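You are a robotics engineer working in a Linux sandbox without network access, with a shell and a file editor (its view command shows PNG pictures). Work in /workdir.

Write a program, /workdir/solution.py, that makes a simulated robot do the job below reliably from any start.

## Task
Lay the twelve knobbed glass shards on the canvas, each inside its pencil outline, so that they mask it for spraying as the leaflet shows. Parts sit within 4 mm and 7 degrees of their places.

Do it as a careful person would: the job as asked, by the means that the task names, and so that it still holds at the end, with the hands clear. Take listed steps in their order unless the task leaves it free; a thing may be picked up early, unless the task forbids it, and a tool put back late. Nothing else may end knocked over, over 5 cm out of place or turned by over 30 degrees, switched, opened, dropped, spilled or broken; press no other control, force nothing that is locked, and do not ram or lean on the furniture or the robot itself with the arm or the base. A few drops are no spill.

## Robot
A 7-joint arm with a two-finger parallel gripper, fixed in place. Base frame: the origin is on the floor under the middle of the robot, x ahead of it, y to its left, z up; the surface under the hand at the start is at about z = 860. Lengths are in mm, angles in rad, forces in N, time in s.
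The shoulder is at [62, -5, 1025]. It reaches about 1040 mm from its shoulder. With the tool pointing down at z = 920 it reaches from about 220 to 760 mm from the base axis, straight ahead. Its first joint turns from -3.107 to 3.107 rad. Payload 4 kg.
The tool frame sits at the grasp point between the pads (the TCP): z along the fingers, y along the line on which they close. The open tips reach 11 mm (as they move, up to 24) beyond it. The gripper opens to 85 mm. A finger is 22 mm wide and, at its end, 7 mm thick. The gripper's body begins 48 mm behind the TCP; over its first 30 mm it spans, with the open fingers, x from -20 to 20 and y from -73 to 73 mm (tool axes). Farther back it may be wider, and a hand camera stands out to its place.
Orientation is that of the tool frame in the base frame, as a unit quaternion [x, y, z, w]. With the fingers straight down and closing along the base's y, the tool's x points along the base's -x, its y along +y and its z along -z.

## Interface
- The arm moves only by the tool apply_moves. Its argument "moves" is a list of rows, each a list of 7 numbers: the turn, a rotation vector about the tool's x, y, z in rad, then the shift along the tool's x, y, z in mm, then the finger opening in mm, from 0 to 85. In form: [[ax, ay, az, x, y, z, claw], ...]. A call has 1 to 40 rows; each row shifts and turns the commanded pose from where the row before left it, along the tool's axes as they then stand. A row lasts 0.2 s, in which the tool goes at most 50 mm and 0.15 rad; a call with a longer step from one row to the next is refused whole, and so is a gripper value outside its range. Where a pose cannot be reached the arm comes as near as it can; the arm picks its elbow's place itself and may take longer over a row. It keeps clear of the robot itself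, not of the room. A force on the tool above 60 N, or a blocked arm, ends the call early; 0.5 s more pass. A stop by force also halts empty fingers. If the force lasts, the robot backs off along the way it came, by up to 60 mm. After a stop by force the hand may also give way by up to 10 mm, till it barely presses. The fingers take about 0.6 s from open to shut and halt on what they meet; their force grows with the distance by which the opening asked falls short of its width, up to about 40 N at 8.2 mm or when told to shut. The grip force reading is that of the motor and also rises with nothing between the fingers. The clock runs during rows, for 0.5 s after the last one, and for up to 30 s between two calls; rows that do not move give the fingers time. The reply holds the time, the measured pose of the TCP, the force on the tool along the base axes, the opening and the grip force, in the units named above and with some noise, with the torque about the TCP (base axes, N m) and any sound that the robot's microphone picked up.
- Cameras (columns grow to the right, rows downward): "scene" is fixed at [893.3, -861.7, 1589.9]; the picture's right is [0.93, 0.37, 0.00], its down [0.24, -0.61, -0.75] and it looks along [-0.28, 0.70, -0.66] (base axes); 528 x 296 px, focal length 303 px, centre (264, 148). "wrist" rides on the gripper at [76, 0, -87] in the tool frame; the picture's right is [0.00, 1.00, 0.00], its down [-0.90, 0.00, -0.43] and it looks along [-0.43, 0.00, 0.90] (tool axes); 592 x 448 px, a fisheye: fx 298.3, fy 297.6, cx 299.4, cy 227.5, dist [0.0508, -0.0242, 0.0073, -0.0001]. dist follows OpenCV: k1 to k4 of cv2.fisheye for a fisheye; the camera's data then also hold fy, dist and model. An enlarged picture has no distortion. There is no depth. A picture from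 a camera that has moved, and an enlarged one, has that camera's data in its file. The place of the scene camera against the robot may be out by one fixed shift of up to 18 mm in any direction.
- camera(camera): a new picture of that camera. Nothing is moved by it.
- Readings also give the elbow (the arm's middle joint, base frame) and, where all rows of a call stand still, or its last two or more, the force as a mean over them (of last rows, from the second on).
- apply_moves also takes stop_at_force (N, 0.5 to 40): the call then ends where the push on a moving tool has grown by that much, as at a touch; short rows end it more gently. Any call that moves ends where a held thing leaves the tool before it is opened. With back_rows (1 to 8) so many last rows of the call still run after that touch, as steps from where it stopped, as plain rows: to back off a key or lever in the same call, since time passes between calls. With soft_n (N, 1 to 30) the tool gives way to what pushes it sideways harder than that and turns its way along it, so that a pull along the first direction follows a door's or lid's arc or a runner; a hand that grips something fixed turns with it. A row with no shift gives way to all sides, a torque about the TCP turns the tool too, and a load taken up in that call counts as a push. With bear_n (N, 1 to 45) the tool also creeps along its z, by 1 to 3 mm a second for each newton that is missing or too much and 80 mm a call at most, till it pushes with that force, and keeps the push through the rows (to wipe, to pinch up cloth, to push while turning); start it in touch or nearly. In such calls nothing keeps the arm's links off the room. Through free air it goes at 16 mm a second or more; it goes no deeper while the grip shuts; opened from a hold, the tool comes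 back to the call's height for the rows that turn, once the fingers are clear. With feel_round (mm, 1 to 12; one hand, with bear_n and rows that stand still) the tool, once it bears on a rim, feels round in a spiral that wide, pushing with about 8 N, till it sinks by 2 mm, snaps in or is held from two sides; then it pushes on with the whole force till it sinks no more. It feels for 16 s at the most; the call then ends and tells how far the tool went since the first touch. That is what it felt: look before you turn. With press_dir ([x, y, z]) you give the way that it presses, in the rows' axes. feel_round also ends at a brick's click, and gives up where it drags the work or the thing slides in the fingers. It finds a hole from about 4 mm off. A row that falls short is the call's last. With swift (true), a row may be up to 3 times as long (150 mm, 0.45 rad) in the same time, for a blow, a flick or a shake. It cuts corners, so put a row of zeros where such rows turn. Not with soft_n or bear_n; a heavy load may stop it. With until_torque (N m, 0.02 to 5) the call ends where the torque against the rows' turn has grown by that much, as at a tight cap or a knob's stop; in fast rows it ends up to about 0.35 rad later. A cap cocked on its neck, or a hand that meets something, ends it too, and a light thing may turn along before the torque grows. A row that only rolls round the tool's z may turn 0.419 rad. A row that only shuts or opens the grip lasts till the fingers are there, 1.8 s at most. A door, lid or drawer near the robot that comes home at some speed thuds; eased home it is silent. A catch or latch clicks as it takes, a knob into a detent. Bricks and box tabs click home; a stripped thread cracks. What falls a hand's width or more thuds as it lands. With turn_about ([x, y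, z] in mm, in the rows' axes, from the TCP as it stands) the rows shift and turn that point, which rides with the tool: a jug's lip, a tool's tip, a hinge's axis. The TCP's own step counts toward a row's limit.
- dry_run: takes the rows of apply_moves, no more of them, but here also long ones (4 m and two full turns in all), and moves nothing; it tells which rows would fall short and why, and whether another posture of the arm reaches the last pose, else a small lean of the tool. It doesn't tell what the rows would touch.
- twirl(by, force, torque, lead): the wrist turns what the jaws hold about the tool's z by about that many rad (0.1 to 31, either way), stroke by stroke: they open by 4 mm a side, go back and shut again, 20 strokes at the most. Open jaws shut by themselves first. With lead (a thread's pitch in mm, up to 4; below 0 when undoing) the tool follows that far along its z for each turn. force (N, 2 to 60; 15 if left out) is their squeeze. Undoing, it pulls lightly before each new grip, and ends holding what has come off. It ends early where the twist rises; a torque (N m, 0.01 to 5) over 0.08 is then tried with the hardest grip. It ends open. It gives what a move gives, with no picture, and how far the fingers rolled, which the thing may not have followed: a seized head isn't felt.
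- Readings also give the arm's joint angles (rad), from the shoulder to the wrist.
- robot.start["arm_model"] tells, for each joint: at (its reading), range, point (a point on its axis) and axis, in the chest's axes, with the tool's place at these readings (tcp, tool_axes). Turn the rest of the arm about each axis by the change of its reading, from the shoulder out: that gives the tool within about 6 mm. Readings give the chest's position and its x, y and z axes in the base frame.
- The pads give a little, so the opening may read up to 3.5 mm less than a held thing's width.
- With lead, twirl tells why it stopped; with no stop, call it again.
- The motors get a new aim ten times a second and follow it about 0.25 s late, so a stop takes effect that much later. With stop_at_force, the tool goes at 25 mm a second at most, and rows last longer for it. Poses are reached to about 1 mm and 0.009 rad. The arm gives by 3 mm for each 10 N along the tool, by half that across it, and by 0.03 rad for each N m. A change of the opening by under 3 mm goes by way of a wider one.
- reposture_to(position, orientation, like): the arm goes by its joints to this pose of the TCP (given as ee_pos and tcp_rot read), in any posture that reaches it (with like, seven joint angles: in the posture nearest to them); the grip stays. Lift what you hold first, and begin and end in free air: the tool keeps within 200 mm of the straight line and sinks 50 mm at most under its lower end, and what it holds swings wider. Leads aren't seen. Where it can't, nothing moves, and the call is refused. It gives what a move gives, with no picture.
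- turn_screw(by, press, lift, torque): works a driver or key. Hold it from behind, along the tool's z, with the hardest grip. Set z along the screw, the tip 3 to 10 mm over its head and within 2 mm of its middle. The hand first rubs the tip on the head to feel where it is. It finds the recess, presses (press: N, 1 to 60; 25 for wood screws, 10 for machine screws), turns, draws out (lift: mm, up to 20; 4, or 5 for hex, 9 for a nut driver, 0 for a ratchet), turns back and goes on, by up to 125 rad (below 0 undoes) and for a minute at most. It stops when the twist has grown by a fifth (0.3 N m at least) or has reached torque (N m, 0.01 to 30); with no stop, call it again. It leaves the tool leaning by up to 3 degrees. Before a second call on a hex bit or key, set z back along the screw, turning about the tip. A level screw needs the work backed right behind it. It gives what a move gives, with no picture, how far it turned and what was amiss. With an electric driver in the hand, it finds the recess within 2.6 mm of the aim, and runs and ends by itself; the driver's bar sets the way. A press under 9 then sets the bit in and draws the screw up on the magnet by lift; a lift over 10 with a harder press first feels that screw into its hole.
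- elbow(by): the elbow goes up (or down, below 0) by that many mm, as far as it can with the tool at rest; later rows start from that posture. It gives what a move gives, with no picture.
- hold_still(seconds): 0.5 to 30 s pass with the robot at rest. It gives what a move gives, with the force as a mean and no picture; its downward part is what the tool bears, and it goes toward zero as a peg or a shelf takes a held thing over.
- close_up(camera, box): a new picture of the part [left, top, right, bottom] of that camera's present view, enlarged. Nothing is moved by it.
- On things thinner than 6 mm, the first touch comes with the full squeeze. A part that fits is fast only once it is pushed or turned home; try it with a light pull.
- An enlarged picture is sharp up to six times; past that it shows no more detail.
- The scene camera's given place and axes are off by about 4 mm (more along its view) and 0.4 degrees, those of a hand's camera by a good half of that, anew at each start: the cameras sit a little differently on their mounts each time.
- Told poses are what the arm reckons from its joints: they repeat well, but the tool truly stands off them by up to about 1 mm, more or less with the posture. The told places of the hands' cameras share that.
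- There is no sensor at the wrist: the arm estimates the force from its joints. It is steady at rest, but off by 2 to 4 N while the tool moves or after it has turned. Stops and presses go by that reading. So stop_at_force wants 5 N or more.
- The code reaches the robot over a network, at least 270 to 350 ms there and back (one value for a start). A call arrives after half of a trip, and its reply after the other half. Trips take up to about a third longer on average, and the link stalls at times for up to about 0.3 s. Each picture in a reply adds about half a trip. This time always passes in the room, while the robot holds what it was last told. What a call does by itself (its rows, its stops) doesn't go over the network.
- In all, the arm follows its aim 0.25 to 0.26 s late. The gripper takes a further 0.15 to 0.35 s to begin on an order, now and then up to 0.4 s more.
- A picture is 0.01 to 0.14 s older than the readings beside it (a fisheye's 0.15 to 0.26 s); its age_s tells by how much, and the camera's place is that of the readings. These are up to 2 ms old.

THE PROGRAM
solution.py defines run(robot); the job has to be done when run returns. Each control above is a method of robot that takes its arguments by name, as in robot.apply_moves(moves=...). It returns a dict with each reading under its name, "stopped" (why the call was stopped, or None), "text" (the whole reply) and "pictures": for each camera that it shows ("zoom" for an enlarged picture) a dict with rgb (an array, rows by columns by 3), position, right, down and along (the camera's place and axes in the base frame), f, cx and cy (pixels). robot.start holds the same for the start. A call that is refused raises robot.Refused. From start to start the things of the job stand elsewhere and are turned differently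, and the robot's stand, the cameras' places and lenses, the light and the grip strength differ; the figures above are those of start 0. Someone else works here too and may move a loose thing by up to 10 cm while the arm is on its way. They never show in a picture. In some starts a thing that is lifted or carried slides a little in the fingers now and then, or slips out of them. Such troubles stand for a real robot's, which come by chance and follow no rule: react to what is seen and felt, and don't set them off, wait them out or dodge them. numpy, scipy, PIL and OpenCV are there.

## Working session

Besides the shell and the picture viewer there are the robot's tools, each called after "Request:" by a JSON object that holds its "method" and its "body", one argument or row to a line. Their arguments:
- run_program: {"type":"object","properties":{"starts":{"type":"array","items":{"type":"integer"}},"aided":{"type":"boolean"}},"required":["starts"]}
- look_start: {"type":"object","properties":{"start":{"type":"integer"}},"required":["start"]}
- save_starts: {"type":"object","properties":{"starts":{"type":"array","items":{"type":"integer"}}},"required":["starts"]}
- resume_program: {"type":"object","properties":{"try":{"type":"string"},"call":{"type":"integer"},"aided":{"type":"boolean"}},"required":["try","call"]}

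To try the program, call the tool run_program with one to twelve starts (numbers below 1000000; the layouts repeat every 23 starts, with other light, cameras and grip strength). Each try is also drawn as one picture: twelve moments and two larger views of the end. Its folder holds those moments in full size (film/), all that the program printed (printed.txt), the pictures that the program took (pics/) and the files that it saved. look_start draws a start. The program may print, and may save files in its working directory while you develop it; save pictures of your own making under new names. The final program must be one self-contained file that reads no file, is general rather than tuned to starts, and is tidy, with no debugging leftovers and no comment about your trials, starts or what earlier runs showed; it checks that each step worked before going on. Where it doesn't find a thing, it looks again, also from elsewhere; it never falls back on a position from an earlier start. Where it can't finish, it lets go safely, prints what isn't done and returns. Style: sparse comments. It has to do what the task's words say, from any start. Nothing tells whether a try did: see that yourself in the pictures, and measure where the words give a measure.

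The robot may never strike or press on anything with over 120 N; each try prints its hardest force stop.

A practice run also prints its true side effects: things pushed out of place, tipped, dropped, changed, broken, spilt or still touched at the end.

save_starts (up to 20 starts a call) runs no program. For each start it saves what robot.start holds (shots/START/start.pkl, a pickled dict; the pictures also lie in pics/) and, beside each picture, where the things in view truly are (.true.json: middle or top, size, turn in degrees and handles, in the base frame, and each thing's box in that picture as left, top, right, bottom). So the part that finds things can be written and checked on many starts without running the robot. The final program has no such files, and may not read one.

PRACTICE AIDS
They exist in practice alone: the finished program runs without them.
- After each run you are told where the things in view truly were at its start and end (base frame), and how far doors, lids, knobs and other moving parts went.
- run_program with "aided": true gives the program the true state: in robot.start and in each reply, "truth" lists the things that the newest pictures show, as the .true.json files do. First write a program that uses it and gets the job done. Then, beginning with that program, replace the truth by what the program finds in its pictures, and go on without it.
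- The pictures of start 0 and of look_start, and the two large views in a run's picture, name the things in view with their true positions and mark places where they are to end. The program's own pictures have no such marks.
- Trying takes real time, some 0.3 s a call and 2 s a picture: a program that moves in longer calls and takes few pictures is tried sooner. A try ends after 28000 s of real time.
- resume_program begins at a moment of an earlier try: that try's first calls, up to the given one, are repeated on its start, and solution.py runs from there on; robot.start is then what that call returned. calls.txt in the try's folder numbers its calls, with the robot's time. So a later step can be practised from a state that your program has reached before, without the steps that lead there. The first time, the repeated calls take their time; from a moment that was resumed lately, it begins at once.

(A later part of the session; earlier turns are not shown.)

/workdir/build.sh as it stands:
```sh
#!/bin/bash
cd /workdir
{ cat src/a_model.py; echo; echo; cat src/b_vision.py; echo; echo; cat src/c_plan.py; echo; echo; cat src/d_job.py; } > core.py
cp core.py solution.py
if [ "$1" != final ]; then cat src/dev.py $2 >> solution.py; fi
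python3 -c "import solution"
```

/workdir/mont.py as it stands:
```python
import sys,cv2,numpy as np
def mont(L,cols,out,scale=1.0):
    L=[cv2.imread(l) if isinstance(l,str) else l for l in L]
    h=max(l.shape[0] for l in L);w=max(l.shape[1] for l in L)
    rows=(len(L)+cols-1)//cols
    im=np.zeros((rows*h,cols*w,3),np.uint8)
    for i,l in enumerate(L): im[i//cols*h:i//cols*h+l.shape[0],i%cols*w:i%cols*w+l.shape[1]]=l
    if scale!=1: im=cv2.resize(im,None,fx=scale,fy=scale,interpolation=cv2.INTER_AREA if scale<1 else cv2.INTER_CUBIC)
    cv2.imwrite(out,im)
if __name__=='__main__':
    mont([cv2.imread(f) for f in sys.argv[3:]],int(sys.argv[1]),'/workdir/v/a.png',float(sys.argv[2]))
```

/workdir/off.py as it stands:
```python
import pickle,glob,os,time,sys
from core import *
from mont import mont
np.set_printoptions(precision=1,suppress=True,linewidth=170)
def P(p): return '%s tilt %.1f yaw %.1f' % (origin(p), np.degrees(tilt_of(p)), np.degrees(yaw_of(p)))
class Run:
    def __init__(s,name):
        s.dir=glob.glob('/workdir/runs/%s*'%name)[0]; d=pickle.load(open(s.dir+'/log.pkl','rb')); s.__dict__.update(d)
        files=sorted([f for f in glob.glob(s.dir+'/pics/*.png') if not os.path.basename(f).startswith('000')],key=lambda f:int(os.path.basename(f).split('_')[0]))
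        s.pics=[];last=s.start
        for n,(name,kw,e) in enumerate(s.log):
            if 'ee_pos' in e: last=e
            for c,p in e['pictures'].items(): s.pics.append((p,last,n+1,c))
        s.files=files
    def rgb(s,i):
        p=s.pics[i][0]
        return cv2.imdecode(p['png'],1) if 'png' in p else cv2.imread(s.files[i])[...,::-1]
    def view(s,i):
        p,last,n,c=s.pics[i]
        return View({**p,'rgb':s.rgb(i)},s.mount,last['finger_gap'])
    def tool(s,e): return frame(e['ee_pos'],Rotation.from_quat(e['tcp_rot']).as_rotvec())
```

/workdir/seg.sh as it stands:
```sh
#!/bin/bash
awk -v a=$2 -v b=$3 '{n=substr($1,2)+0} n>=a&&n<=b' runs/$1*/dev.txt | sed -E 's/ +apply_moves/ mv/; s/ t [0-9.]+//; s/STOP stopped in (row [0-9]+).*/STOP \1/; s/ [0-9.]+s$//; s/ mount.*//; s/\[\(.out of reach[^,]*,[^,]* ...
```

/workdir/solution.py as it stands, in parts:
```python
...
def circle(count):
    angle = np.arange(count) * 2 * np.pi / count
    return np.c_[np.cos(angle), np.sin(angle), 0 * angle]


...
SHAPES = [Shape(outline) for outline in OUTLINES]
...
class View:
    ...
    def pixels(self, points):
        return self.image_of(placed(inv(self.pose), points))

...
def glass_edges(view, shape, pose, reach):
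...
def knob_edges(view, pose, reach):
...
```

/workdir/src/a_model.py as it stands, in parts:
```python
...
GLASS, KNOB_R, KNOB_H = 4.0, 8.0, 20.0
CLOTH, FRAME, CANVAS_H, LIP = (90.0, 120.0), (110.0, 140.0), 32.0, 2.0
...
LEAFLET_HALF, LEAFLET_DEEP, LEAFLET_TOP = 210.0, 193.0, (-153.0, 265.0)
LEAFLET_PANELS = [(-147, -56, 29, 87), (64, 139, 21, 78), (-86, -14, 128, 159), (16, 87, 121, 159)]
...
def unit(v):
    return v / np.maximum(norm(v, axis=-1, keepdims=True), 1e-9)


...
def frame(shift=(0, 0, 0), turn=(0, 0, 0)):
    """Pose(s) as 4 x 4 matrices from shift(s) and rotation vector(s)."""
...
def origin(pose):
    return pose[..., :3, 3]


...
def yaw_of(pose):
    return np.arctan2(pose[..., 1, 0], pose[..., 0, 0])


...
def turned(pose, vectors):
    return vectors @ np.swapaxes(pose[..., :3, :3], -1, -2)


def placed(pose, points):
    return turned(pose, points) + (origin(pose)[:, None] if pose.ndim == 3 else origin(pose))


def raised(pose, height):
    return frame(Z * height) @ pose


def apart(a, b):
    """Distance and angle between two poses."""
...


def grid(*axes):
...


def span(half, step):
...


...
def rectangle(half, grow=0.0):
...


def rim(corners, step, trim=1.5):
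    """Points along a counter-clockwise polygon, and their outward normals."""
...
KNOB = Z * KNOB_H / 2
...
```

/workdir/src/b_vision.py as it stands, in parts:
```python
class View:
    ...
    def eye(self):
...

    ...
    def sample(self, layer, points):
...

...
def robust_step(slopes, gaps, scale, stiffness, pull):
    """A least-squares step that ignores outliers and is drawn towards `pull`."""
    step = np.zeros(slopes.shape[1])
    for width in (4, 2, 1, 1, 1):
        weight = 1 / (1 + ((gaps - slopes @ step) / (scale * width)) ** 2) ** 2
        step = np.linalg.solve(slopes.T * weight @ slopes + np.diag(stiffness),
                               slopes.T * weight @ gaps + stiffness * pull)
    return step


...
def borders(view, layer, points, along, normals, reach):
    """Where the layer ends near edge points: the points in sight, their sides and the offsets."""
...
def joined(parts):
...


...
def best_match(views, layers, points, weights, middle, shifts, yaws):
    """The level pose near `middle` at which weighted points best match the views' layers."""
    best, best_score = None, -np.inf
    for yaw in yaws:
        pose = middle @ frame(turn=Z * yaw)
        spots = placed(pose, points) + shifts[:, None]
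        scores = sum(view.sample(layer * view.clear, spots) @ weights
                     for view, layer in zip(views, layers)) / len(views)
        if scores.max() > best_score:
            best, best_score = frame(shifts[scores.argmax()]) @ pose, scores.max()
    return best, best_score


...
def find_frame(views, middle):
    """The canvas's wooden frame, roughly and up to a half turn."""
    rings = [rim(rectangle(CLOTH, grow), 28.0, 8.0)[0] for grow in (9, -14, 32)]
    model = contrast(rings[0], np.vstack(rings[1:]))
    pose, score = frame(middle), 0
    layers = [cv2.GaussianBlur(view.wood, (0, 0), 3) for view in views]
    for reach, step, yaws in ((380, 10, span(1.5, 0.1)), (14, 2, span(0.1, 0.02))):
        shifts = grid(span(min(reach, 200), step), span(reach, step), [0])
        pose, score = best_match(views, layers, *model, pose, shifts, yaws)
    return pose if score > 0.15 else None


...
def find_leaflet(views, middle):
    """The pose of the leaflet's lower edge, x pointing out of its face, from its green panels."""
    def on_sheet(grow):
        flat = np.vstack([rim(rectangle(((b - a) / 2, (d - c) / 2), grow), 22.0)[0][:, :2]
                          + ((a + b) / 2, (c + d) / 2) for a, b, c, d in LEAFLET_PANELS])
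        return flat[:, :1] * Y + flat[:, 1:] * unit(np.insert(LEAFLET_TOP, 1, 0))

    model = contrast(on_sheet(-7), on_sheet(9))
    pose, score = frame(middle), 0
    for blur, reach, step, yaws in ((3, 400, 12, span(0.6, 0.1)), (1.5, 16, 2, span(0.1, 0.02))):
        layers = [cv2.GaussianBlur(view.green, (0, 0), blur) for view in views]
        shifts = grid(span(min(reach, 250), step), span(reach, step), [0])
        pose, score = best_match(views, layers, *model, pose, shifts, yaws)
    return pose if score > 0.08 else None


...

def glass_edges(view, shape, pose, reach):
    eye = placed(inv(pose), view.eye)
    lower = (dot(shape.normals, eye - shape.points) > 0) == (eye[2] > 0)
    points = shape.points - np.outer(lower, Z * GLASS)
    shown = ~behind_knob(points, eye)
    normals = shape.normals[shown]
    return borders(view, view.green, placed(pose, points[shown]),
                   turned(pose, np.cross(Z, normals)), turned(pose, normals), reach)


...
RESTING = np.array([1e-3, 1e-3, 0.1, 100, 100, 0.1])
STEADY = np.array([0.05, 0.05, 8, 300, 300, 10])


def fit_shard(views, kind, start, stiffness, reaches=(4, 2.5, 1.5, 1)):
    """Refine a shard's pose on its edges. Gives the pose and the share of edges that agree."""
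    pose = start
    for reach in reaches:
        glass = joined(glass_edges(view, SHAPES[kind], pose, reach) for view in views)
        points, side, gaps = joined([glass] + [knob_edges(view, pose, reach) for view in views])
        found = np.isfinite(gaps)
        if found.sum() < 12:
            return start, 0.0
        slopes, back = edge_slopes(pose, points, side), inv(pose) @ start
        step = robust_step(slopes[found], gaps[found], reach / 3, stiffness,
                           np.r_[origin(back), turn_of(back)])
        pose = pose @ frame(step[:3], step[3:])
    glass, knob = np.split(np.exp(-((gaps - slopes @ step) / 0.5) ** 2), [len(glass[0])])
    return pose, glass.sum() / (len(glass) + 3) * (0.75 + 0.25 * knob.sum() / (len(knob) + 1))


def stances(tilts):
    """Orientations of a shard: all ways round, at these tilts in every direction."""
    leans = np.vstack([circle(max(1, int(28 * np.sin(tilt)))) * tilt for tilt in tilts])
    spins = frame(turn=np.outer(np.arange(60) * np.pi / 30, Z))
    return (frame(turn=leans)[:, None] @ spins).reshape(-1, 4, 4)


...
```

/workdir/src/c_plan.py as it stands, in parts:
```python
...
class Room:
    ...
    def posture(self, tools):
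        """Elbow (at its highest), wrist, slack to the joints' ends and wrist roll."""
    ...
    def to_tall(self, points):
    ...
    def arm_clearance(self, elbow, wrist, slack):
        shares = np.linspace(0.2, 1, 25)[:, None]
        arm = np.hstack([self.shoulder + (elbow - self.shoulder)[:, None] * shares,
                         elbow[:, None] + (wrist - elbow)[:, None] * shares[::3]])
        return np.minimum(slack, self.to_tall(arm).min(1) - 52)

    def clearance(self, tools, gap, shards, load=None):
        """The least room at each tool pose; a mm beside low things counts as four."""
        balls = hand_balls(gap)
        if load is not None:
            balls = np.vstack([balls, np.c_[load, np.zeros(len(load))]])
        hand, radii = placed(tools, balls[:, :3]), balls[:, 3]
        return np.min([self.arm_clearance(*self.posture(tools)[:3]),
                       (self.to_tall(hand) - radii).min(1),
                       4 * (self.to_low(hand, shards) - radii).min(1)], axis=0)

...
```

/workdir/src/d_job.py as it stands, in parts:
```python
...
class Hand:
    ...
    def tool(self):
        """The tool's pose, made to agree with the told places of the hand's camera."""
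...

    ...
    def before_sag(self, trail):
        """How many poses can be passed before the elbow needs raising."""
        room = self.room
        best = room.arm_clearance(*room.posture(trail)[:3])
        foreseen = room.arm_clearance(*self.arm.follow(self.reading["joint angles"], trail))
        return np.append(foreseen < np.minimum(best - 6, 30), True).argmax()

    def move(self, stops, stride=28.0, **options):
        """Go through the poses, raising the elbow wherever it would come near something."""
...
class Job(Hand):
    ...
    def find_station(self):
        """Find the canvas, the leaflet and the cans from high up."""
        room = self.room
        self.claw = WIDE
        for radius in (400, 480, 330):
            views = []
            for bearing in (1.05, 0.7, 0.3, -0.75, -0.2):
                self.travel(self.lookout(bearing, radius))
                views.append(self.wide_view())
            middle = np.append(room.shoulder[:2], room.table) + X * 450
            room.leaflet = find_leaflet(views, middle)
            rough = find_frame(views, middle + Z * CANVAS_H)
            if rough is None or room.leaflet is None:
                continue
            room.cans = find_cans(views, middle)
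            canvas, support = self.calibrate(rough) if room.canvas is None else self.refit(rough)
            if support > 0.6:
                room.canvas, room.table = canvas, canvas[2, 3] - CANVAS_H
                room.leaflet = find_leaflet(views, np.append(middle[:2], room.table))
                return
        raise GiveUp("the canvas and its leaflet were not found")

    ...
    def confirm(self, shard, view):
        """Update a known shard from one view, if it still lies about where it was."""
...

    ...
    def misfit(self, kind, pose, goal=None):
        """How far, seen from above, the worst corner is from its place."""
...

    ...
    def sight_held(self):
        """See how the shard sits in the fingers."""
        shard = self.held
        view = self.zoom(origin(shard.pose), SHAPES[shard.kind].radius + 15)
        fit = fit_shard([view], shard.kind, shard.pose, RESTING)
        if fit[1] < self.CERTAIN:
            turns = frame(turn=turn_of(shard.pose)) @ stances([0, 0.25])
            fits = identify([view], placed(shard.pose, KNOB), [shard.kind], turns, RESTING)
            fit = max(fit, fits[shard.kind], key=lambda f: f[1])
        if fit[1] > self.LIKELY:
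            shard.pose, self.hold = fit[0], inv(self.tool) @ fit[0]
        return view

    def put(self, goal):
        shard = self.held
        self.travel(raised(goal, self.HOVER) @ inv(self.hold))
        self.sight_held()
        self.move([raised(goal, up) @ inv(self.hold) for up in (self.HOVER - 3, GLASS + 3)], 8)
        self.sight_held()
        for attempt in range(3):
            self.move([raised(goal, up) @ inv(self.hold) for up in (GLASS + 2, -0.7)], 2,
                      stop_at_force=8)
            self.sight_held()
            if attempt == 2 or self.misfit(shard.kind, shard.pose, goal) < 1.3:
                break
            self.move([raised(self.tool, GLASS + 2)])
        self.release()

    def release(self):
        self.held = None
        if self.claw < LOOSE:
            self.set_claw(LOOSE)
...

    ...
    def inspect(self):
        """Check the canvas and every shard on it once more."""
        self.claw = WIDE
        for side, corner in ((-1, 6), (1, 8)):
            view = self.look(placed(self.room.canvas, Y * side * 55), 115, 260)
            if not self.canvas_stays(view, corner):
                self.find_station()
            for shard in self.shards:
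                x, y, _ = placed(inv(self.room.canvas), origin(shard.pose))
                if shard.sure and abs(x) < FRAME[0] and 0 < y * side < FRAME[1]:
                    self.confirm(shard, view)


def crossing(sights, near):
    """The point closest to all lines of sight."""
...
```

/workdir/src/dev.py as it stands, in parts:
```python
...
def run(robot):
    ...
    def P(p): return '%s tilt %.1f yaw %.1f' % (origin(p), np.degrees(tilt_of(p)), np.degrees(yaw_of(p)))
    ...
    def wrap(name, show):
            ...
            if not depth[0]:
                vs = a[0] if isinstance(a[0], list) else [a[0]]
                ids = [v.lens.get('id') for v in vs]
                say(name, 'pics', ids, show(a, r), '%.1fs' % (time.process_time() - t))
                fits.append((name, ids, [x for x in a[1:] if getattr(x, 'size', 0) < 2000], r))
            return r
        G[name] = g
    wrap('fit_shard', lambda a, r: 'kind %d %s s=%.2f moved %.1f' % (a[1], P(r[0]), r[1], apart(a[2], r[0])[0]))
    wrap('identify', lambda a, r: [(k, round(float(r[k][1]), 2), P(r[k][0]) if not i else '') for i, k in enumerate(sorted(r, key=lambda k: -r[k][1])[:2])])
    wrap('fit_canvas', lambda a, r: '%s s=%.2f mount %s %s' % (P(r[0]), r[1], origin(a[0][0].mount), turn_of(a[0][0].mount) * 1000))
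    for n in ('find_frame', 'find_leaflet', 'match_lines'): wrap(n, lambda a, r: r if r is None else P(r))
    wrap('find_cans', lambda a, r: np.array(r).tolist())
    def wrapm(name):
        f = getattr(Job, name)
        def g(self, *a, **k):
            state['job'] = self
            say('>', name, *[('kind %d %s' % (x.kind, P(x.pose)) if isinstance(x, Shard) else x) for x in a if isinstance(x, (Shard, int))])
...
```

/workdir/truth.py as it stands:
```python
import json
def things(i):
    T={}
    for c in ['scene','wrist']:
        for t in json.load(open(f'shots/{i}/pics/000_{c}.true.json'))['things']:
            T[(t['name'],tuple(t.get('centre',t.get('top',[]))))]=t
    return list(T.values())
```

```bash
cd /workdir && ./seg.sh 008_start34 203 222 j | grep -v fit_ | sed -E 's/F \[[^]]*\] gap [0-9.]+//'
```

```text
[203] identify pics [73, 74] [(8, 0.83, '[ 575.  -462.6  868.4] tilt 0.4 yaw -31.6'), (11, 0.37, '')]
[203] > plan kind 8 [ 575.  -462.6  868.4] tilt 0.4 yaw -31.6
[203] plan -> pitch 0.15 goal [597.5  10.4 895.6] tilt 0.1 yaw 0.1
[203] > pick kind 8 [ 575.  -462.6  868.4] tilt 0.4 yaw -31.6
[204] mv 7 [565.7, -459.1, 927.1]  arm 43 dz -3 j [-0.65, 0.87, 0.29, 0.94, -0.3, 1.19, 0.36]  
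[205]    elbow 0 [565.6, -459.0, 927.4]  arm 44 dz -3 j [-0.65, 0.86, 0.29, 0.94, -0.3, 1.19, 0.36]  OOR 'row 1')]
[206] mv 2 [573.4, -462.2, 925.7]  arm 26 dz -2 j [-0.64, 0.94, 0.3, 0.78, -0.29, 1.32, 0.31]  
[208]    elbow 0 [573.4, -462.1, 926.1]  arm 27 dz -3 j [-0.64, 0.94, 0.3, 0.78, -0.29, 1.32, 0.31]  OOR 'row 1')]
[209] mv 4 [572.0, -462.2, 915.9]  arm 29 dz -3 j [-0.65, 0.93, 0.29, 0.84, -0.29, 1.26, 0.33]  
[210]    elbow 0 [572.1, -462.3, 915.9]  arm 29 dz -2 j [-0.65, 0.93, 0.29, 0.83, -0.29, 1.26, 0.33]  OOR 'row 1')]
[211] mv 4 [572.8, -462.2, 899.6]  arm 25 dz -3 j [-0.65, 0.94, 0.29, 0.86, -0.3, 1.23, 0.34]  
[212]    elbow 0 [572.8, -462.3, 900.0]  arm 26 dz -2 j [-0.65, 0.94, 0.29, 0.86, -0.3, 1.23, 0.34]  OOR 'row 1')]
[213] mv 2 [572.1, -461.8, 896.2]  arm 25 dz -2 j [-0.64, 0.94, 0.3, 0.88, -0.29, 1.21, 0.33]  
[214] mv 2 [572.1, -461.9, 896.2]  arm 25 dz -3 j [-0.64, 0.94, 0.3, 0.88, -0.29, 1.21, 0.33]  
[215]    elbow 0 [572.1, -461.9, 896.2]  arm 25 dz -3 j [-0.64, 0.94, 0.3, 0.88, -0.29, 1.21, 0.33]  OOR 'row 1')]
[216] mv 4 [572.3, -462.4, 925.5]  arm 30 dz -3 j [-0.64, 0.92, 0.3, 0.82, -0.28, 1.28, 0.32]  
[217]    elbow 0 [572.4, -462.2, 925.2]  arm 30 dz -3 j [-0.64, 0.92, 0.3, 0.82, -0.28, 1.28, 0.32]  OOR 'row 1')]
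[218] mv 2 [572.4, -461.8, 932.9]  arm 31 dz -3 j [-0.64, 0.92, 0.3, 0.8, -0.28, 1.31, 0.31]  
[218] > put
[219]    elbow 0 [572.4, -461.7, 932.8]  arm 31 dz -2 j [-0.64, 0.92, 0.3, 0.8, -0.28, 1.3, 0.31]  OOR 'row 1')]
[220] mv 4 [573.8, -424.4, 959.7]  arm 46 dz -3 j [-0.59, 0.83, 0.29, 0.89, -0.26, 1.3, 0.3]  
[221]    elbow 0 [573.9, -424.4, 959.6]  arm 46 dz -3 j [-0.59, 0.83, 0.29, 0.89, -0.26, 1.31, 0.3]  OOR 'row 1')]
[222] mv 17 [593.2, 10.0, 958.9]  arm 96 dz -1 j [0.13, 0.5, 0.17, 1.51, -0.09, 1.0, 0.06]  
```

```bash
cd /workdir && ls -ld --time-style=full-iso runs/008* solution.py | cut -c30-; cat >> off.py <<'E'
def overlay(v,kind,pose,reach=1.5):
    im=np.clip(v.rgb*1.3,0,255).astype(np.uint8)[...,::-1].copy(); im[...,0]=np.where(v.clear<.5,np.minimum(im[...,0].astype(int)+60,255),im[...,0])
    for p,s,g in (glass_edges(v,SHAPES[kind],pose,reach),knob_edges(v,pose,reach)):
        for q,gg in zip(v.pixels(p),g): cv2.circle(im,tuple(q.round().astype(int)),2,(0,255,0) if abs(gg)<.5 else (0,255,255) if np.isfinite(gg) else (0,0,255),-1)
    return im
E
python3 - <<'E'
from off import *
L=[]
for r,pp in (('008_start45',(34,35,36)),('008_start35',(58,59,62))):
    R=Run(r)
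    for name,ids,a,res in R.fits:
        if name=='fit_shard' and ids[0] in pp: L.append(overlay(R.view(ids[0]),a[0],res[0]))
mont(L,3,'v/a.png',0.85)
E
```

```text
6 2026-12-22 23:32:20.816272806 +0000 runs/008_start34
6 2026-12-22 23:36:10.508262491 +0000 runs/008_start35
6 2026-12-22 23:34:40.564266530 +0000 runs/008_start45
2 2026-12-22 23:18:51.553577075 +0000 solution.py
```

View /workdir/v/a.png

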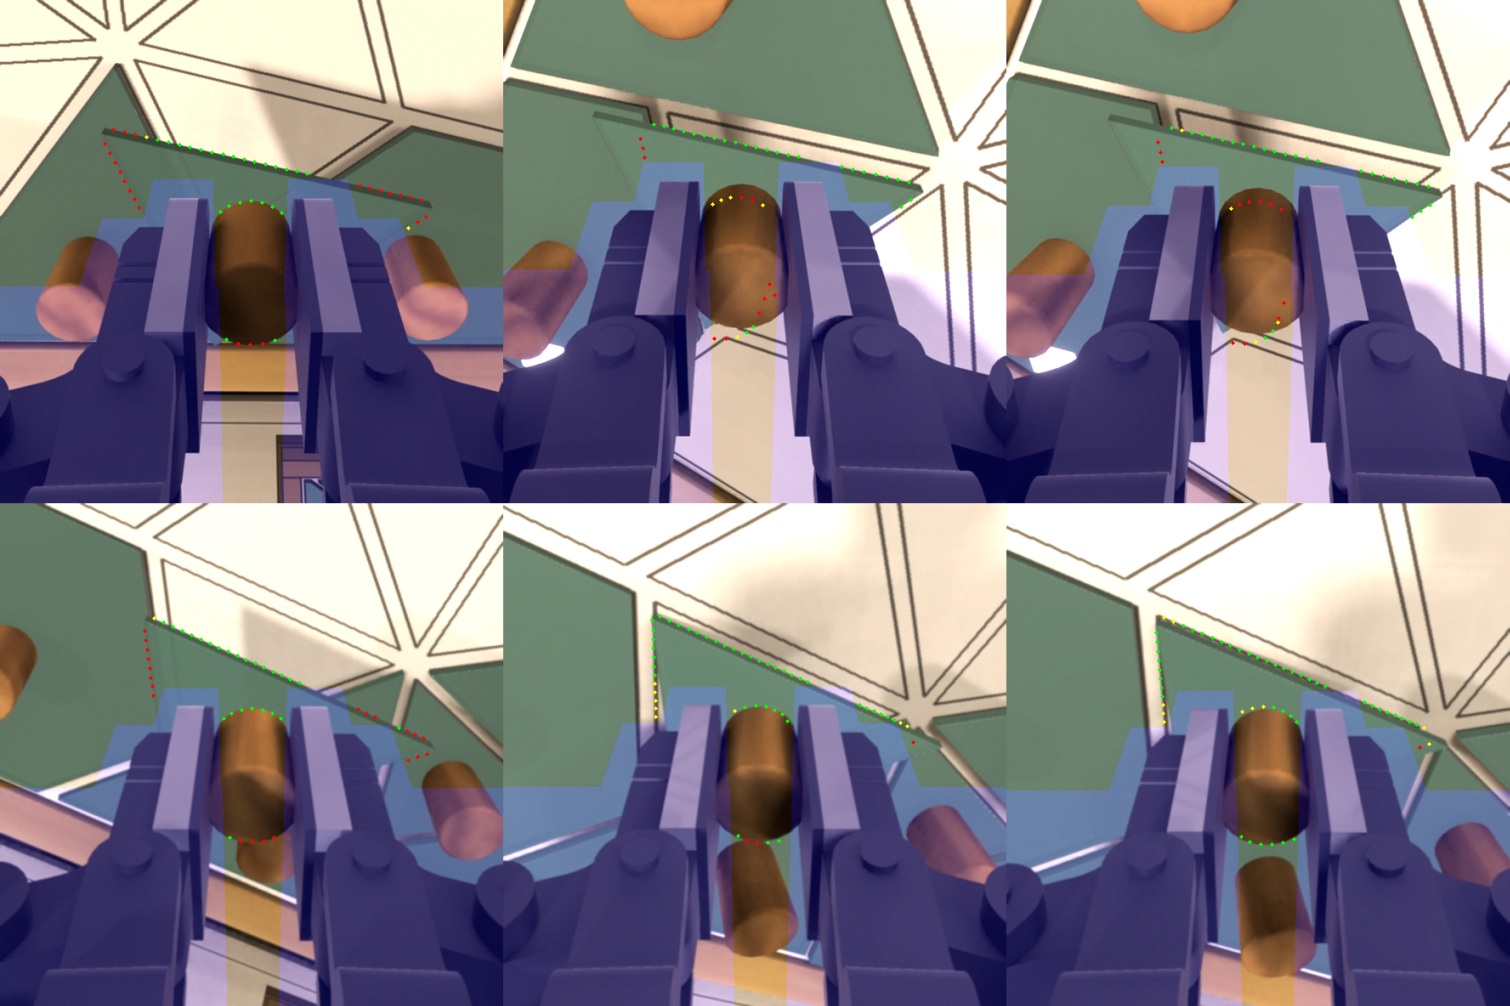

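```bash
cd /workdir && cat > t5.py <<'E'
from off import *
def on_sheet(grow,panels=LEAFLET_PANELS):
    flat = np.vstack([rim(rectangle(((b - a) / 2, (d - c) / 2), grow), 22.0)[0][:, :2]+ ((a + b) / 2, (c + d) / 2) for a, b, c, d in panels])
    return flat[:, :1] * Y + flat[:, 1:] * unit(np.insert(LEAFLET_TOP, 1, 0))
L=[]
for r,ii in (('008_start35',(2,3,4)),('008_start34',(3,4)),('006',(0,))):
    R=Run(r)
    for i in ii:
        v=R.view(i); im=R.rgb(i)[...,::-1].copy(); im[...,0]=np.where(v.clear<.5,np.minimum(im[...,0].astype(int)+60,255),im[...,0])
        for g,c in((-7,(0,255,0)),(9,(0,0,255))):
            for q in v.pixels(placed(R.leaflet,on_sheet(g))): cv2.circle(im,tuple(q.round().astype(int)),1,c,-1)
        print(r,i,[[round(float(v.sample(l*v.clear,placed(R.leaflet,on_sheet(g))).mean()),2) for g in(-7,4,9)] for l in(v.green,v.wood,v.clear)])
        L.append(im)
mont(L,3,'v/a.png',0.9)
E
python3 t5.py
```

```text
008_start35 2 [[0.06, 0.01, 0.0], [0.0, 0.04, 0.01], [0.12, 0.14, 0.13]]
008_start35 3 [[0.39, 0.0, 0.0], [0.01, 0.21, 0.01], [0.53, 0.5, 0.46]]
008_start35 4 [[0.64, 0.0, 0.0], [0.0, 0.34, 0.01], [0.77, 0.84, 0.85]]
008_start34 3 [[0.3, 0.0, 0.0], [0.0, 0.03, 0.0], [0.39, 0.32, 0.29]]
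008_start34 4 [[0.54, 0.0, 0.0], [0.0, 0.15, 0.01], [0.88, 0.89, 0.76]]
006 0 [[0.55, 0.05, 0.0], [0.03, 0.34, 0.09], [0.76, 0.77, 0.81]]
```

View /workdir/v/a.png

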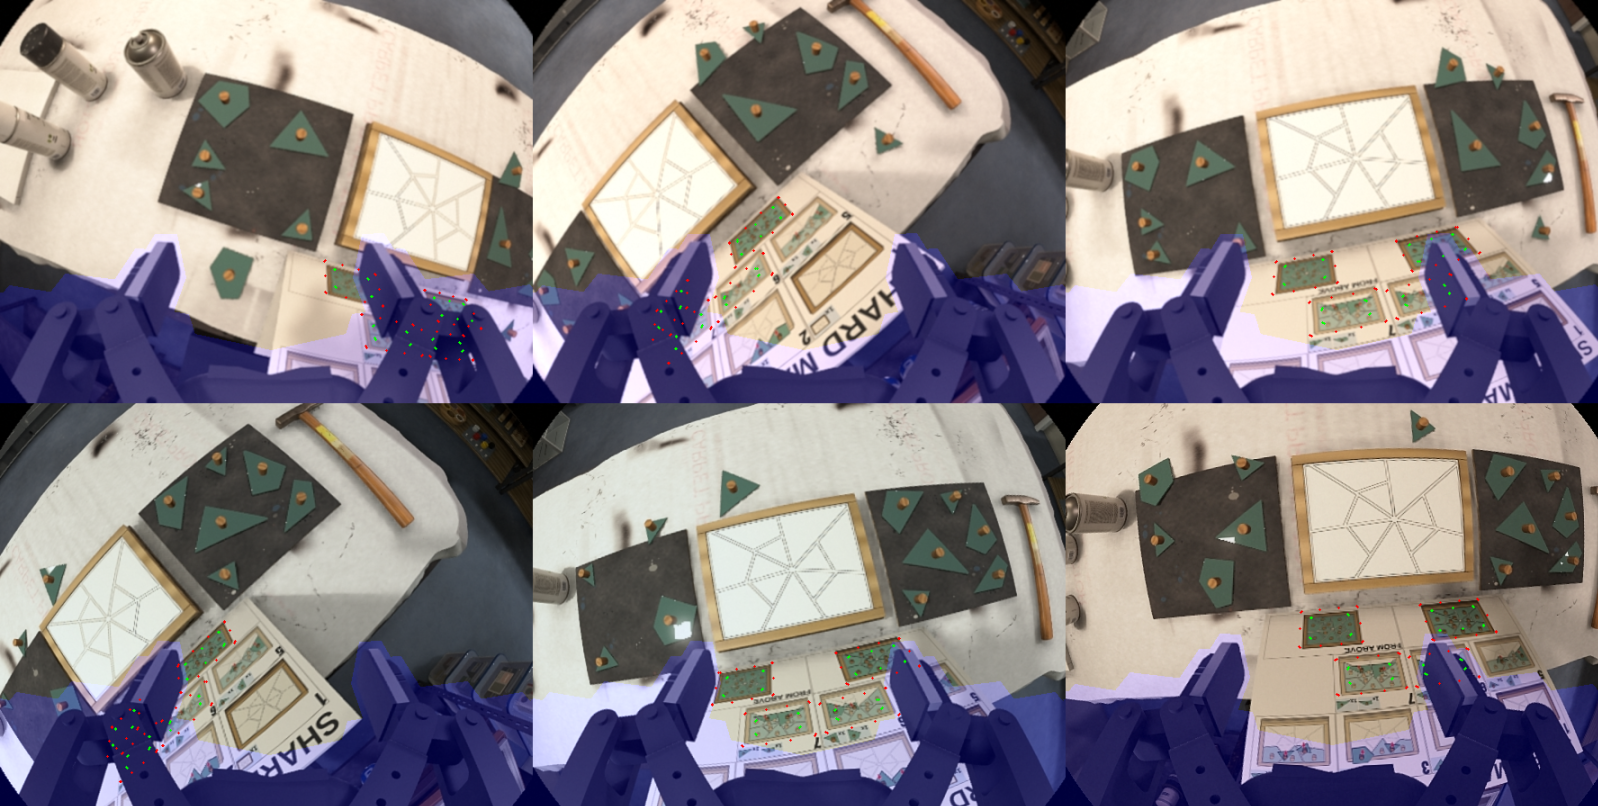

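```bash
cd /workdir && python3 - <<'E'
p='src/b_vision.py'; s=open(p).read()
s=s.replace('''    best, best_score = None, -np.inf
    for yaw in yaws:
        pose = middle @ frame(turn=Z * yaw)
        spots = placed(pose, points) + shifts[:, None]
        scores = sum(view.sample(layer * view.clear, spots) @ weights
                     for view, layer in zip(views, layers)) / len(views)
''','''    best, best_score = None, -np.inf
    layers = [np.dstack([layer * view.clear, view.clear]) for view, layer in zip(views, layers)]
    for yaw in yaws:
        pose = middle @ frame(turn=Z * yaw)
        spots = placed(pose, points) + shifts[:, None]
        total = sum(view.sample(layer, spots) for view, layer in zip(views, layers))
        scores = total[..., 0] / np.maximum(total[..., 1], 1) @ weights
''').replace("score > 0.15","score > 0.4").replace("score > 0.08 else","score > 0.33 else")
s=s.replace('''    step = np.zeros(slopes.shape[1])
''','''    step = np.zeros(slopes.shape[1])
    stiffness = np.diag(stiffness) if stiffness.ndim == 1 else stiffness
''').replace("slopes + np.diag(stiffness),","slopes + stiffness,").replace("gaps + stiffness * pull)","gaps + stiffness @ pull)")
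s=s.replace('''def glass_edges(view, shape, pose, reach):
''','''def glass_edges(view, shape, pose, reach, held=False):
    """The borders of the glass; a held shard's cannot be told from other glass behind it."""
''').replace('''    return borders(view, view.green, placed(pose, points[shown]),
                   turned(pose, np.cross(Z, normals)), turned(pose, normals), reach)
''','''    points, side, gaps = borders(view, view.green, placed(pose, points[shown]),
                                 turned(pose, np.cross(Z, normals)), turned(pose, normals), reach)
    plain = ~(held & np.isinf(gaps) & (view.sample(view.green, points + side * 1.5) > 0.5))
    return points[plain], side[plain], gaps[plain]
''').replace("def fit_shard(views, kind, start, stiffness, reaches=(4, 2.5, 1.5, 1)):","def fit_shard(views, kind, start, stiffness, held=False):").replace('''    pose = start
    for reach in reaches:
        glass = joined(glass_edges(view, SHAPES[kind], pose, reach) for view in views)''','''    pose = start
    for reach in (4, 2.5, 1.5, 1):
        glass = joined(glass_edges(view, SHAPES[kind], pose, reach, held) for view in views)''')
s=s.replace('''def stances(tilts):''','''def fit_held(view, kind, start, pinch):
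    """Like `fit_shard`, for a knob that can only slide between pads closing along `pinch`."""
    pinch = unit(turned(inv(start), pinch) * (1, 1, 0))
    axes = np.kron(np.eye(2), [np.cross(pinch, Z), pinch, Z])
    stiffness = axes.T * PINCHED @ axes
    best = fit_shard([view], kind, start, stiffness, held=True)
    if best[1] > 0.6:
        return best
    merit = best[1] + 0.1
    for ahead, down, pitch, spin in grid(span(1, 1), [0, 1], span(1, 1), span(2, 1)):
        slide = frame(KNOB + 5 * ahead * axes[0, :3] - 5 * down * Z, 0.2 * (pitch * pinch + spin * Z))
        fit = fit_shard([view], kind, start @ slide @ frame(-KNOB), stiffness, held=True)
        doubt = 0.04 * norm([ahead, down, pitch, spin])
        if fit[1] - doubt > merit:
            best, merit = fit, fit[1] - doubt
    return best


def stances(tilts):''').replace("STEADY = ","PINCHED = np.array([0.1, 3, 0.5, 1e5, 300, 10])\nSTEADY = ")
open(p,'w').write(s)

p='src/c_plan.py'; s=open(p).read()
s=s.replace('''        return np.minimum(slack, self.to_tall(arm).min(1) - 52)
''','''        return np.minimum(slack, self.to_tall(arm).min(1) - 47)

    def upright_clearance(self, tools):
        """The arm's room with its elbow raised, which may leave it a little to either side."""
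        elbow, wrist, slack, _ = self.posture(tools)
        sway = unit(np.cross(Z, wrist - self.shoulder)) * 33
        return np.min([self.arm_clearance(elbow + way, wrist, slack) for way in (sway, -sway)], axis=0)
''').replace("self.arm_clearance(*self.posture(tools)[:3]),","self.upright_clearance(tools),")
open(p,'w').write(s)

p='src/d_job.py'; s=open(p).read()
s=s.replace("best = room.arm_clearance(*room.posture(trail)[:3])","best = room.upright_clearance(trail)").replace("np.minimum(best - 6, 30)","np.minimum(best - 2, 28)")
a=s.index("        fit = fit_shard([view], shard.kind, shard.pose, RESTING)"); b=s.index("    def put(")
s=s[:a]+'''        pose, support = fit_held(view, shard.kind, shard.pose, self.tool[:3, 1])
        if support > self.CERTAIN:
            shard.pose, self.hold = pose, inv(self.tool) @ pose

'''+s[b:]
s=s.replace('''                if shard.sure and abs(x) < FRAME[0] and 0 < y * side < FRAME[1]:
                    self.confirm(shard, view)
''','''                if shard.sure and abs(x) < FRAME[0] and 0 < y * side < FRAME[1]:
                    pose, support = fit_shard([view], shard.kind, shard.pose, STEADY)
                    moved = self.misfit(shard.kind, pose, shard.pose) > 1.5
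                    shard.sure = support > self.LIKELY and not moved
''')
s=s.replace('''                room.leaflet = find_leaflet(views, np.append(middle[:2], room.table))
''','')
open(p,'w').write(s)
p='src/dev.py'; s=open(p).read()
s=s.replace("    wrap('identify'","    wrap('fit_held', lambda a, r: 'kind %d %s s=%.2f moved %.1f %.1f' % (a[1], P(r[0]), r[1], apart(a[2], r[0])[0], np.degrees(apart(a[2], r[0])[1])))\n    wrap('identify'")
open(p,'w').write(s)
E
./build.sh dev; cat > t6.py <<'E'
from off import *
for r in sys.argv[1:]:
    R=Run(r); R.mount0=R.mount; R.mount=np.eye(4); V=[R.view(i) for i in range(5)]
    import core
    bm=core.best_match; S=[]
    def spy(*a): x=bm(*a); S.append(round(float(x[1]),2)); return x
    core.best_match=spy
    print(P(find_leaflet(V,np.array([510,0,860.]))),P(find_frame(V,np.array([510,0,892.]))),S); core.best_match=bm
    R.mount=R.mount0; out=[]
    for name,ids,a,res in R.fits:
        last=R.pics[ids[0]][1]
        if name=='fit_shard' and last['finger_gap']<19 and a[1][2,3]>915:
            f=fit_held(R.view(ids[0]),a[0],a[1],R.tool(last)[:3,1]); d=apart(a[1],f[0]); out.append('k%d %.2f>%.2f %.1f/%.1f'%(a[0],res[1],f[1],d[0],np.degrees(d[1])))
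    print(', '.join(out))
E
python3 t6.py 008_start34 008_start35 008_start45; ./seg.sh 008_start35 340 354 | grep -E "kind 11"
```

```text
[430.7 -78.8 860. ] tilt 0.0 yaw 0.0 [564. -80. 892.] tilt 0.0 yaw 0.0 [0.44, 0.69, 0.52, 0.59]
k0 0.86>0.86 0.2/0.2, k1 0.66>0.64 0.7/0.9, k2 0.72>0.81 0.2/0.7, k3 0.81>0.86 0.8/0.4, k4 0.76>0.85 0.1/0.4, k5 0.88>0.86 1.1/0.6, k6 0.72>0.85 0.8/0.2, k7 0.61>0.72 0.4/0.2, k8 0.73>0.83 0.2/0.4, k9 0.37>0.60 0.5/11.6, k10 0.65>0.83 0.1/0.2, k11 0.60>0.79 0.5/0.2
[ 432.7 -127.3  860. ] tilt 0.0 yaw 0.0 [ 566. -130.  892.] tilt 0.0 yaw 0.0 [0.35, 0.7, 0.77, 0.8]
k0 0.91>0.90 0.9/0.6, k1 0.79>0.78 1.1/0.9, k2 0.82>0.81 0.2/0.3, k3 0.75>0.82 0.5/0.2, k4 0.72>0.80 0.5/0.7, k5 0.38>0.74 0.4/0.5, k5 0.36>0.65 0.4/0.3, k6 0.70>0.88 0.6/0.2, k7 0.64>0.78 1.0/0.8, k8 0.69>0.80 0.4/0.7, k9 0.63>0.70 0.5/0.6, k10 0.69>0.82 0.2/0.2, k11 0.66>0.66 0.4/0.1
[ 430.7 -131.3  860. ] tilt 0.0 yaw 0.0 [ 566. -132.  892.] tilt 0.0 yaw 0.0 [0.49, 0.72, 0.78, 0.84]
k0 0.90>0.88 1.0/1.6, k1 0.76>0.76 0.7/0.4, k2 0.34>0.72 0.1/0.4, k2 0.32>0.66 2.3/2.6, k2 0.87>0.87 0.2/0.4, k3 0.77>0.86 0.7/0.1, k4 0.77>0.83 0.2/0.2, k5 0.40>0.78 0.2/0.2, k5 0.37>0.70 0.2/0.7, k6 0.71>0.88 0.2/0.1, k7 0.69>0.83 0.2/0.4, k8 0.71>0.82 0.5/0.5, k9 0.66>0.77 0.6/0.2, k10 0.69>0.81 0.5/0.4, k11 0.60>0.77 0.2/0.2
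[340] fit_shard pics [124] kind 11 [ 624.1 -174.3  933.3] tilt 0.5 yaw 0.3 s=0.66 moved 1.0
[342] fit_shard pics [125] kind 11 [ 624.2 -175.6  905. ] tilt 4.3 yaw 0.2 s=0.78 moved 2.6
[344] fit_shard pics [126] kind 11 [ 624.1 -172.8  898.2] tilt 0.6 yaw -0.3 s=0.74 moved 1.7
[346] > examine kind 11 [ 624.1 -172.8  898.2] tilt 0.6 yaw -0.3
[348] fit_shard pics [127] kind 11 [ 624.2 -173.   898.2] tilt 1.8 yaw -0.5 s=0.63 moved 0.2
[350] fit_shard pics [128] kind 11 [ 623.1 -172.5  898.2] tilt 2.3 yaw -1.2 s=0.59 moved 1.3
[352] > examine kind 11 [ 623.1 -172.5  898.2] tilt 2.3 yaw -1.2
[354] fit_shard pics [130] kind 11 [ 623.7 -172.5  898.2] tilt 2.2 yaw -0.5 s=0.65 moved 0.6
```

```bash
cd /workdir && python3 - <<'E'
from off import *
L=[]
R=Run('008_start34')
for name,ids,a,res in R.fits:
    if name=='fit_shard' and a[0]==9 and R.pics[ids[0]][1]['finger_gap']<19: L.append(overlay(R.view(ids[0]),a[0],res[0])); print(ids,P(res[0]),res[1])
L=L[:3]
R=Run('008_start35')
for name,ids,a,res in R.fits:
    if name=='fit_shard' and ids[0] in (125,127,128) and a[0]==11: L.append(overlay(R.view(ids[0]),a[0],res[0]))
mont(L,3,'v/a.png',0.9)
E
```

```text
[83] [596.  -68.4 932.6] tilt 1.9 yaw 0.7 0.37264138793025625
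[84] [595.1 -67.8 903.2] tilt 0.5 yaw -0.4 0.7343181854702114
[85] [595.7 -67.7 895.4] tilt 0.5 yaw -0.0 0.7971887070623973
```

View /workdir/v/a.png

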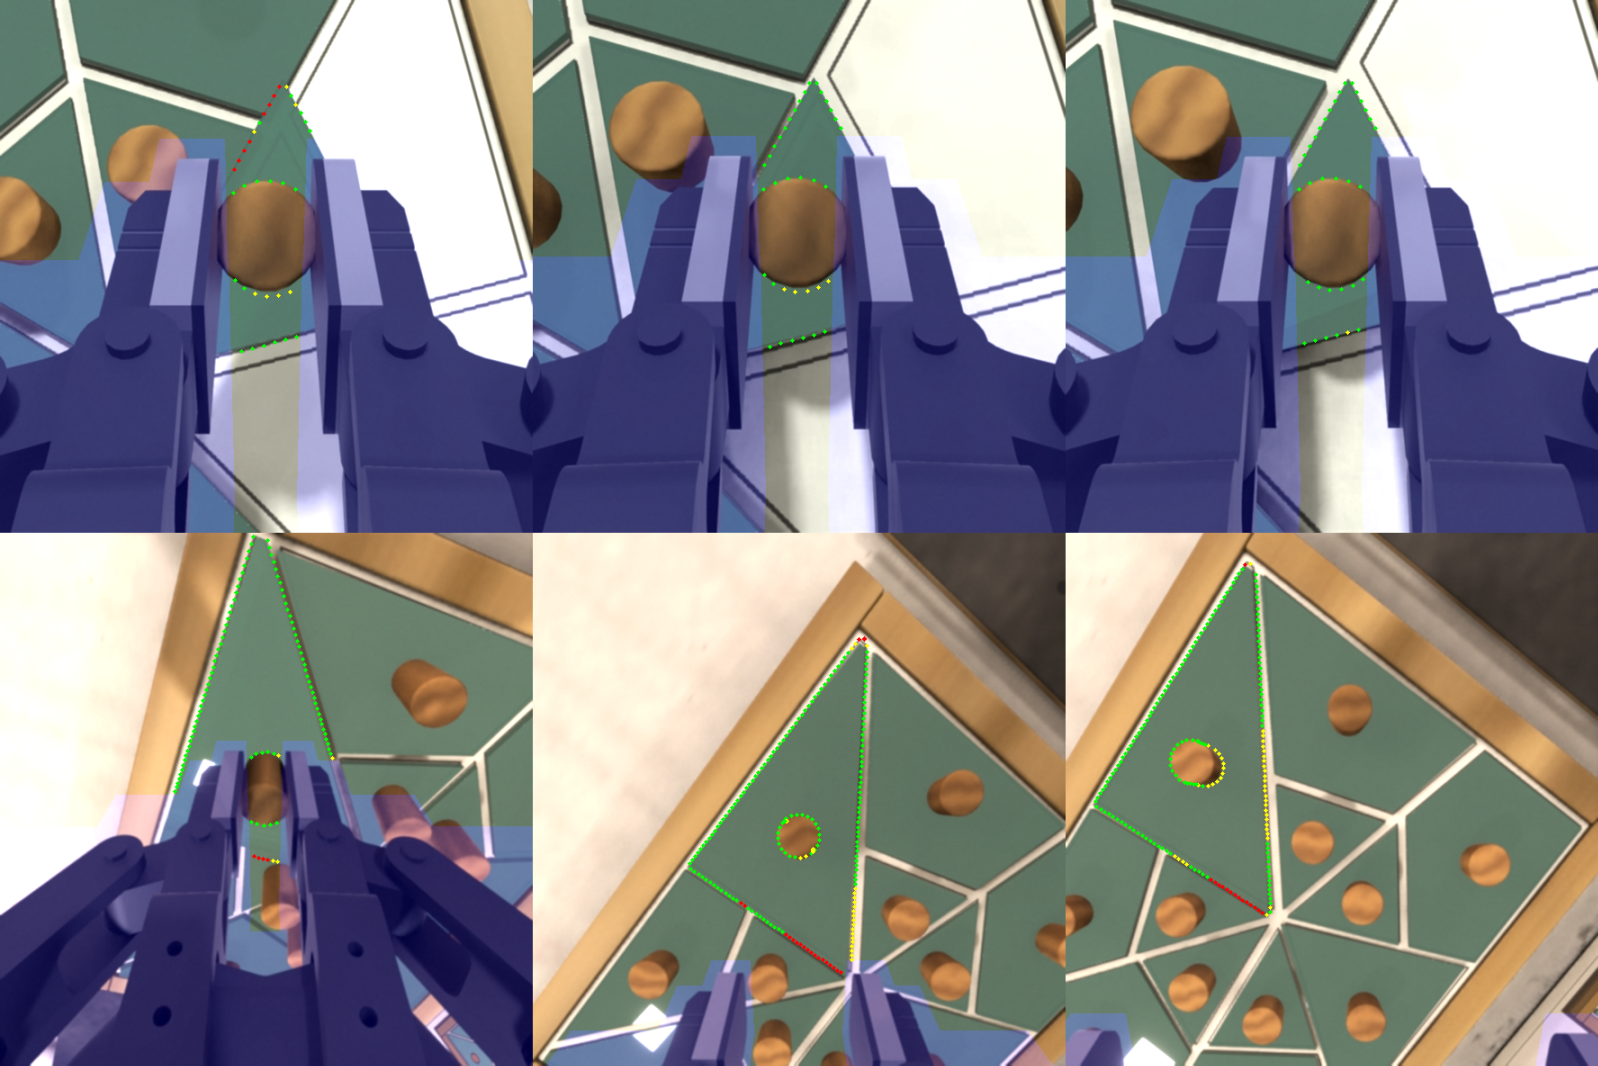

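```bash
cd /workdir && python3 - <<'E'
p='src/b_vision.py'; s=open(p).read()
s=s.replace("PINCHED = np.array([0.1, 3, 0.5, 1e5, 300, 10])\nSTEADY = np.array([0.05, 0.05, 8, 300, 300, 10])","STEADY = np.array([0.05, 0.05, 20, 3e4, 3e4, 10])\nPINCHED = np.array([0.3, 10, 20, 1e6, 1e5, 100])\nSLIDING = np.array([0.1, 10, 0.5, 1e6, 300, 10])")
a=s.index("    stiffness = axes.T * PINCHED @ axes"); b=s.index("def stances(")
s=s[:a]+'''    best = fit_shard([view], kind, start, axes.T * PINCHED @ axes, held=True)
    if best[1] > 0.6:
        return best
    merit = best[1] + 0.15
    for ahead, down, pitch, spin in grid(span(1, 1), [0, 1], span(1, 1), span(2, 1)):
        slide = frame(KNOB + 5 * ahead * axes[0, :3] - 5 * down * Z, 0.2 * (pitch * pinch + spin * Z))
        fit = fit_shard([view], kind, start @ slide @ frame(-KNOB), axes.T * SLIDING @ axes, held=True)
        doubt = 0.05 * norm([ahead, down, pitch, spin])
        if fit[1] - doubt > merit:
            best, merit = fit, fit[1] - doubt
    return best


'''+s[b:]
open(p,'w').write(s)
p='src/d_job.py'; s=open(p).read()
s=s.replace('''            self.move([raised(self.tool, GLASS + 2)])
        self.release()
''','''            self.move([raised(self.tool, GLASS + 2)])
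        lack = inv(goal) @ shard.pose
        shard.pose = goal @ frame(origin(lack) * (1, 1, 0), Z * yaw_of(lack))
        shard.sure = lack[2, 3] < 2.5
        self.release()
''')
open(p,'w').write(s)
E
./build.sh dev; sed -i '/^    R=Run(r); R.mount0/,/^    print(P(find_leaf/d; s/    R.mount=R.mount0; out=\[\]/    R=Run(r); out=[]/' t6.py; python3 t6.py 008_start34 008_start35 008_start45;  (python3 mock.py 0 0 22 12 5 & python3 mock.py 0.01 0.1 3 11 ; wait)
```

```text
k0 0.86>0.87 0.2/0.1, k1 0.66>0.57 0.4/0.9, k2 0.72>0.77 0.1/0.2, k3 0.81>0.86 0.8/0.1, k4 0.76>0.84 0.1/0.3, k5 0.88>0.84 1.1/0.6, k6 0.72>0.85 0.8/0.2, k7 0.61>0.72 0.3/0.2, k8 0.73>0.82 0.2/0.0, k9 0.37>0.40 0.1/0.2, k10 0.65>0.82 0.1/0.0, k11 0.60>0.77 0.5/0.0
k0 0.91>0.75 0.1/0.0, k1 0.79>0.71 0.4/0.4, k2 0.82>0.81 0.1/0.4, k3 0.75>0.78 0.3/0.1, k4 0.72>0.76 0.1/0.4, k5 0.38>0.74 0.5/0.4, k5 0.36>0.66 0.4/0.1, k6 0.70>0.84 0.1/0.1, k7 0.64>0.77 0.8/0.7, k8 0.69>0.76 0.3/0.2, k9 0.63>0.63 0.2/0.3, k10 0.69>0.82 0.1/0.2, k11 0.66>0.60 0.2/0.2
k0 0.90>0.80 0.5/0.2, k1 0.76>0.67 0.0/0.3, k2 0.34>0.71 0.0/0.4, k2 0.32>0.65 2.2/2.4, k2 0.87>0.86 0.2/0.1, k3 0.77>0.70 0.4/0.1, k4 0.77>0.82 0.0/0.1, k5 0.40>0.71 0.2/0.1, k5 0.37>0.69 0.1/0.7, k6 0.71>0.87 0.2/0.1, k7 0.69>0.82 0.1/0.5, k8 0.71>0.73 0.3/0.4, k9 0.66>0.71 0.6/0.1, k10 0.69>0.76 0.1/0.0, k11 0.60>0.74 0.1/0.1
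22 OK err 1.6 calls 310 pics 116 picks 13 elb 2 least (26, 130)  55s |  
3 OK err 1.7 calls 317 pics 119 picks 12 elb 7 least (10, 109) moved2@17 moved0@42 moved2@88 slide@100 slide@266 moved11@279 moved11@285 moved11@293 58s |  
11 OK err 1.4 calls 315 pics 116 picks 13 elb 6 least (25, 42) moved3@98 slip4(0)@130 slide@167 moved6@177 moved11@228 54s | slip.  
12 OK err 1.1 calls 322 pics 121 picks 14 elb 1 least (23, 87) touch@138 63s |  
5 OK err 1.2 calls 309 pics 115 picks 13 elb 3 least (24, 84)  41s |  
```

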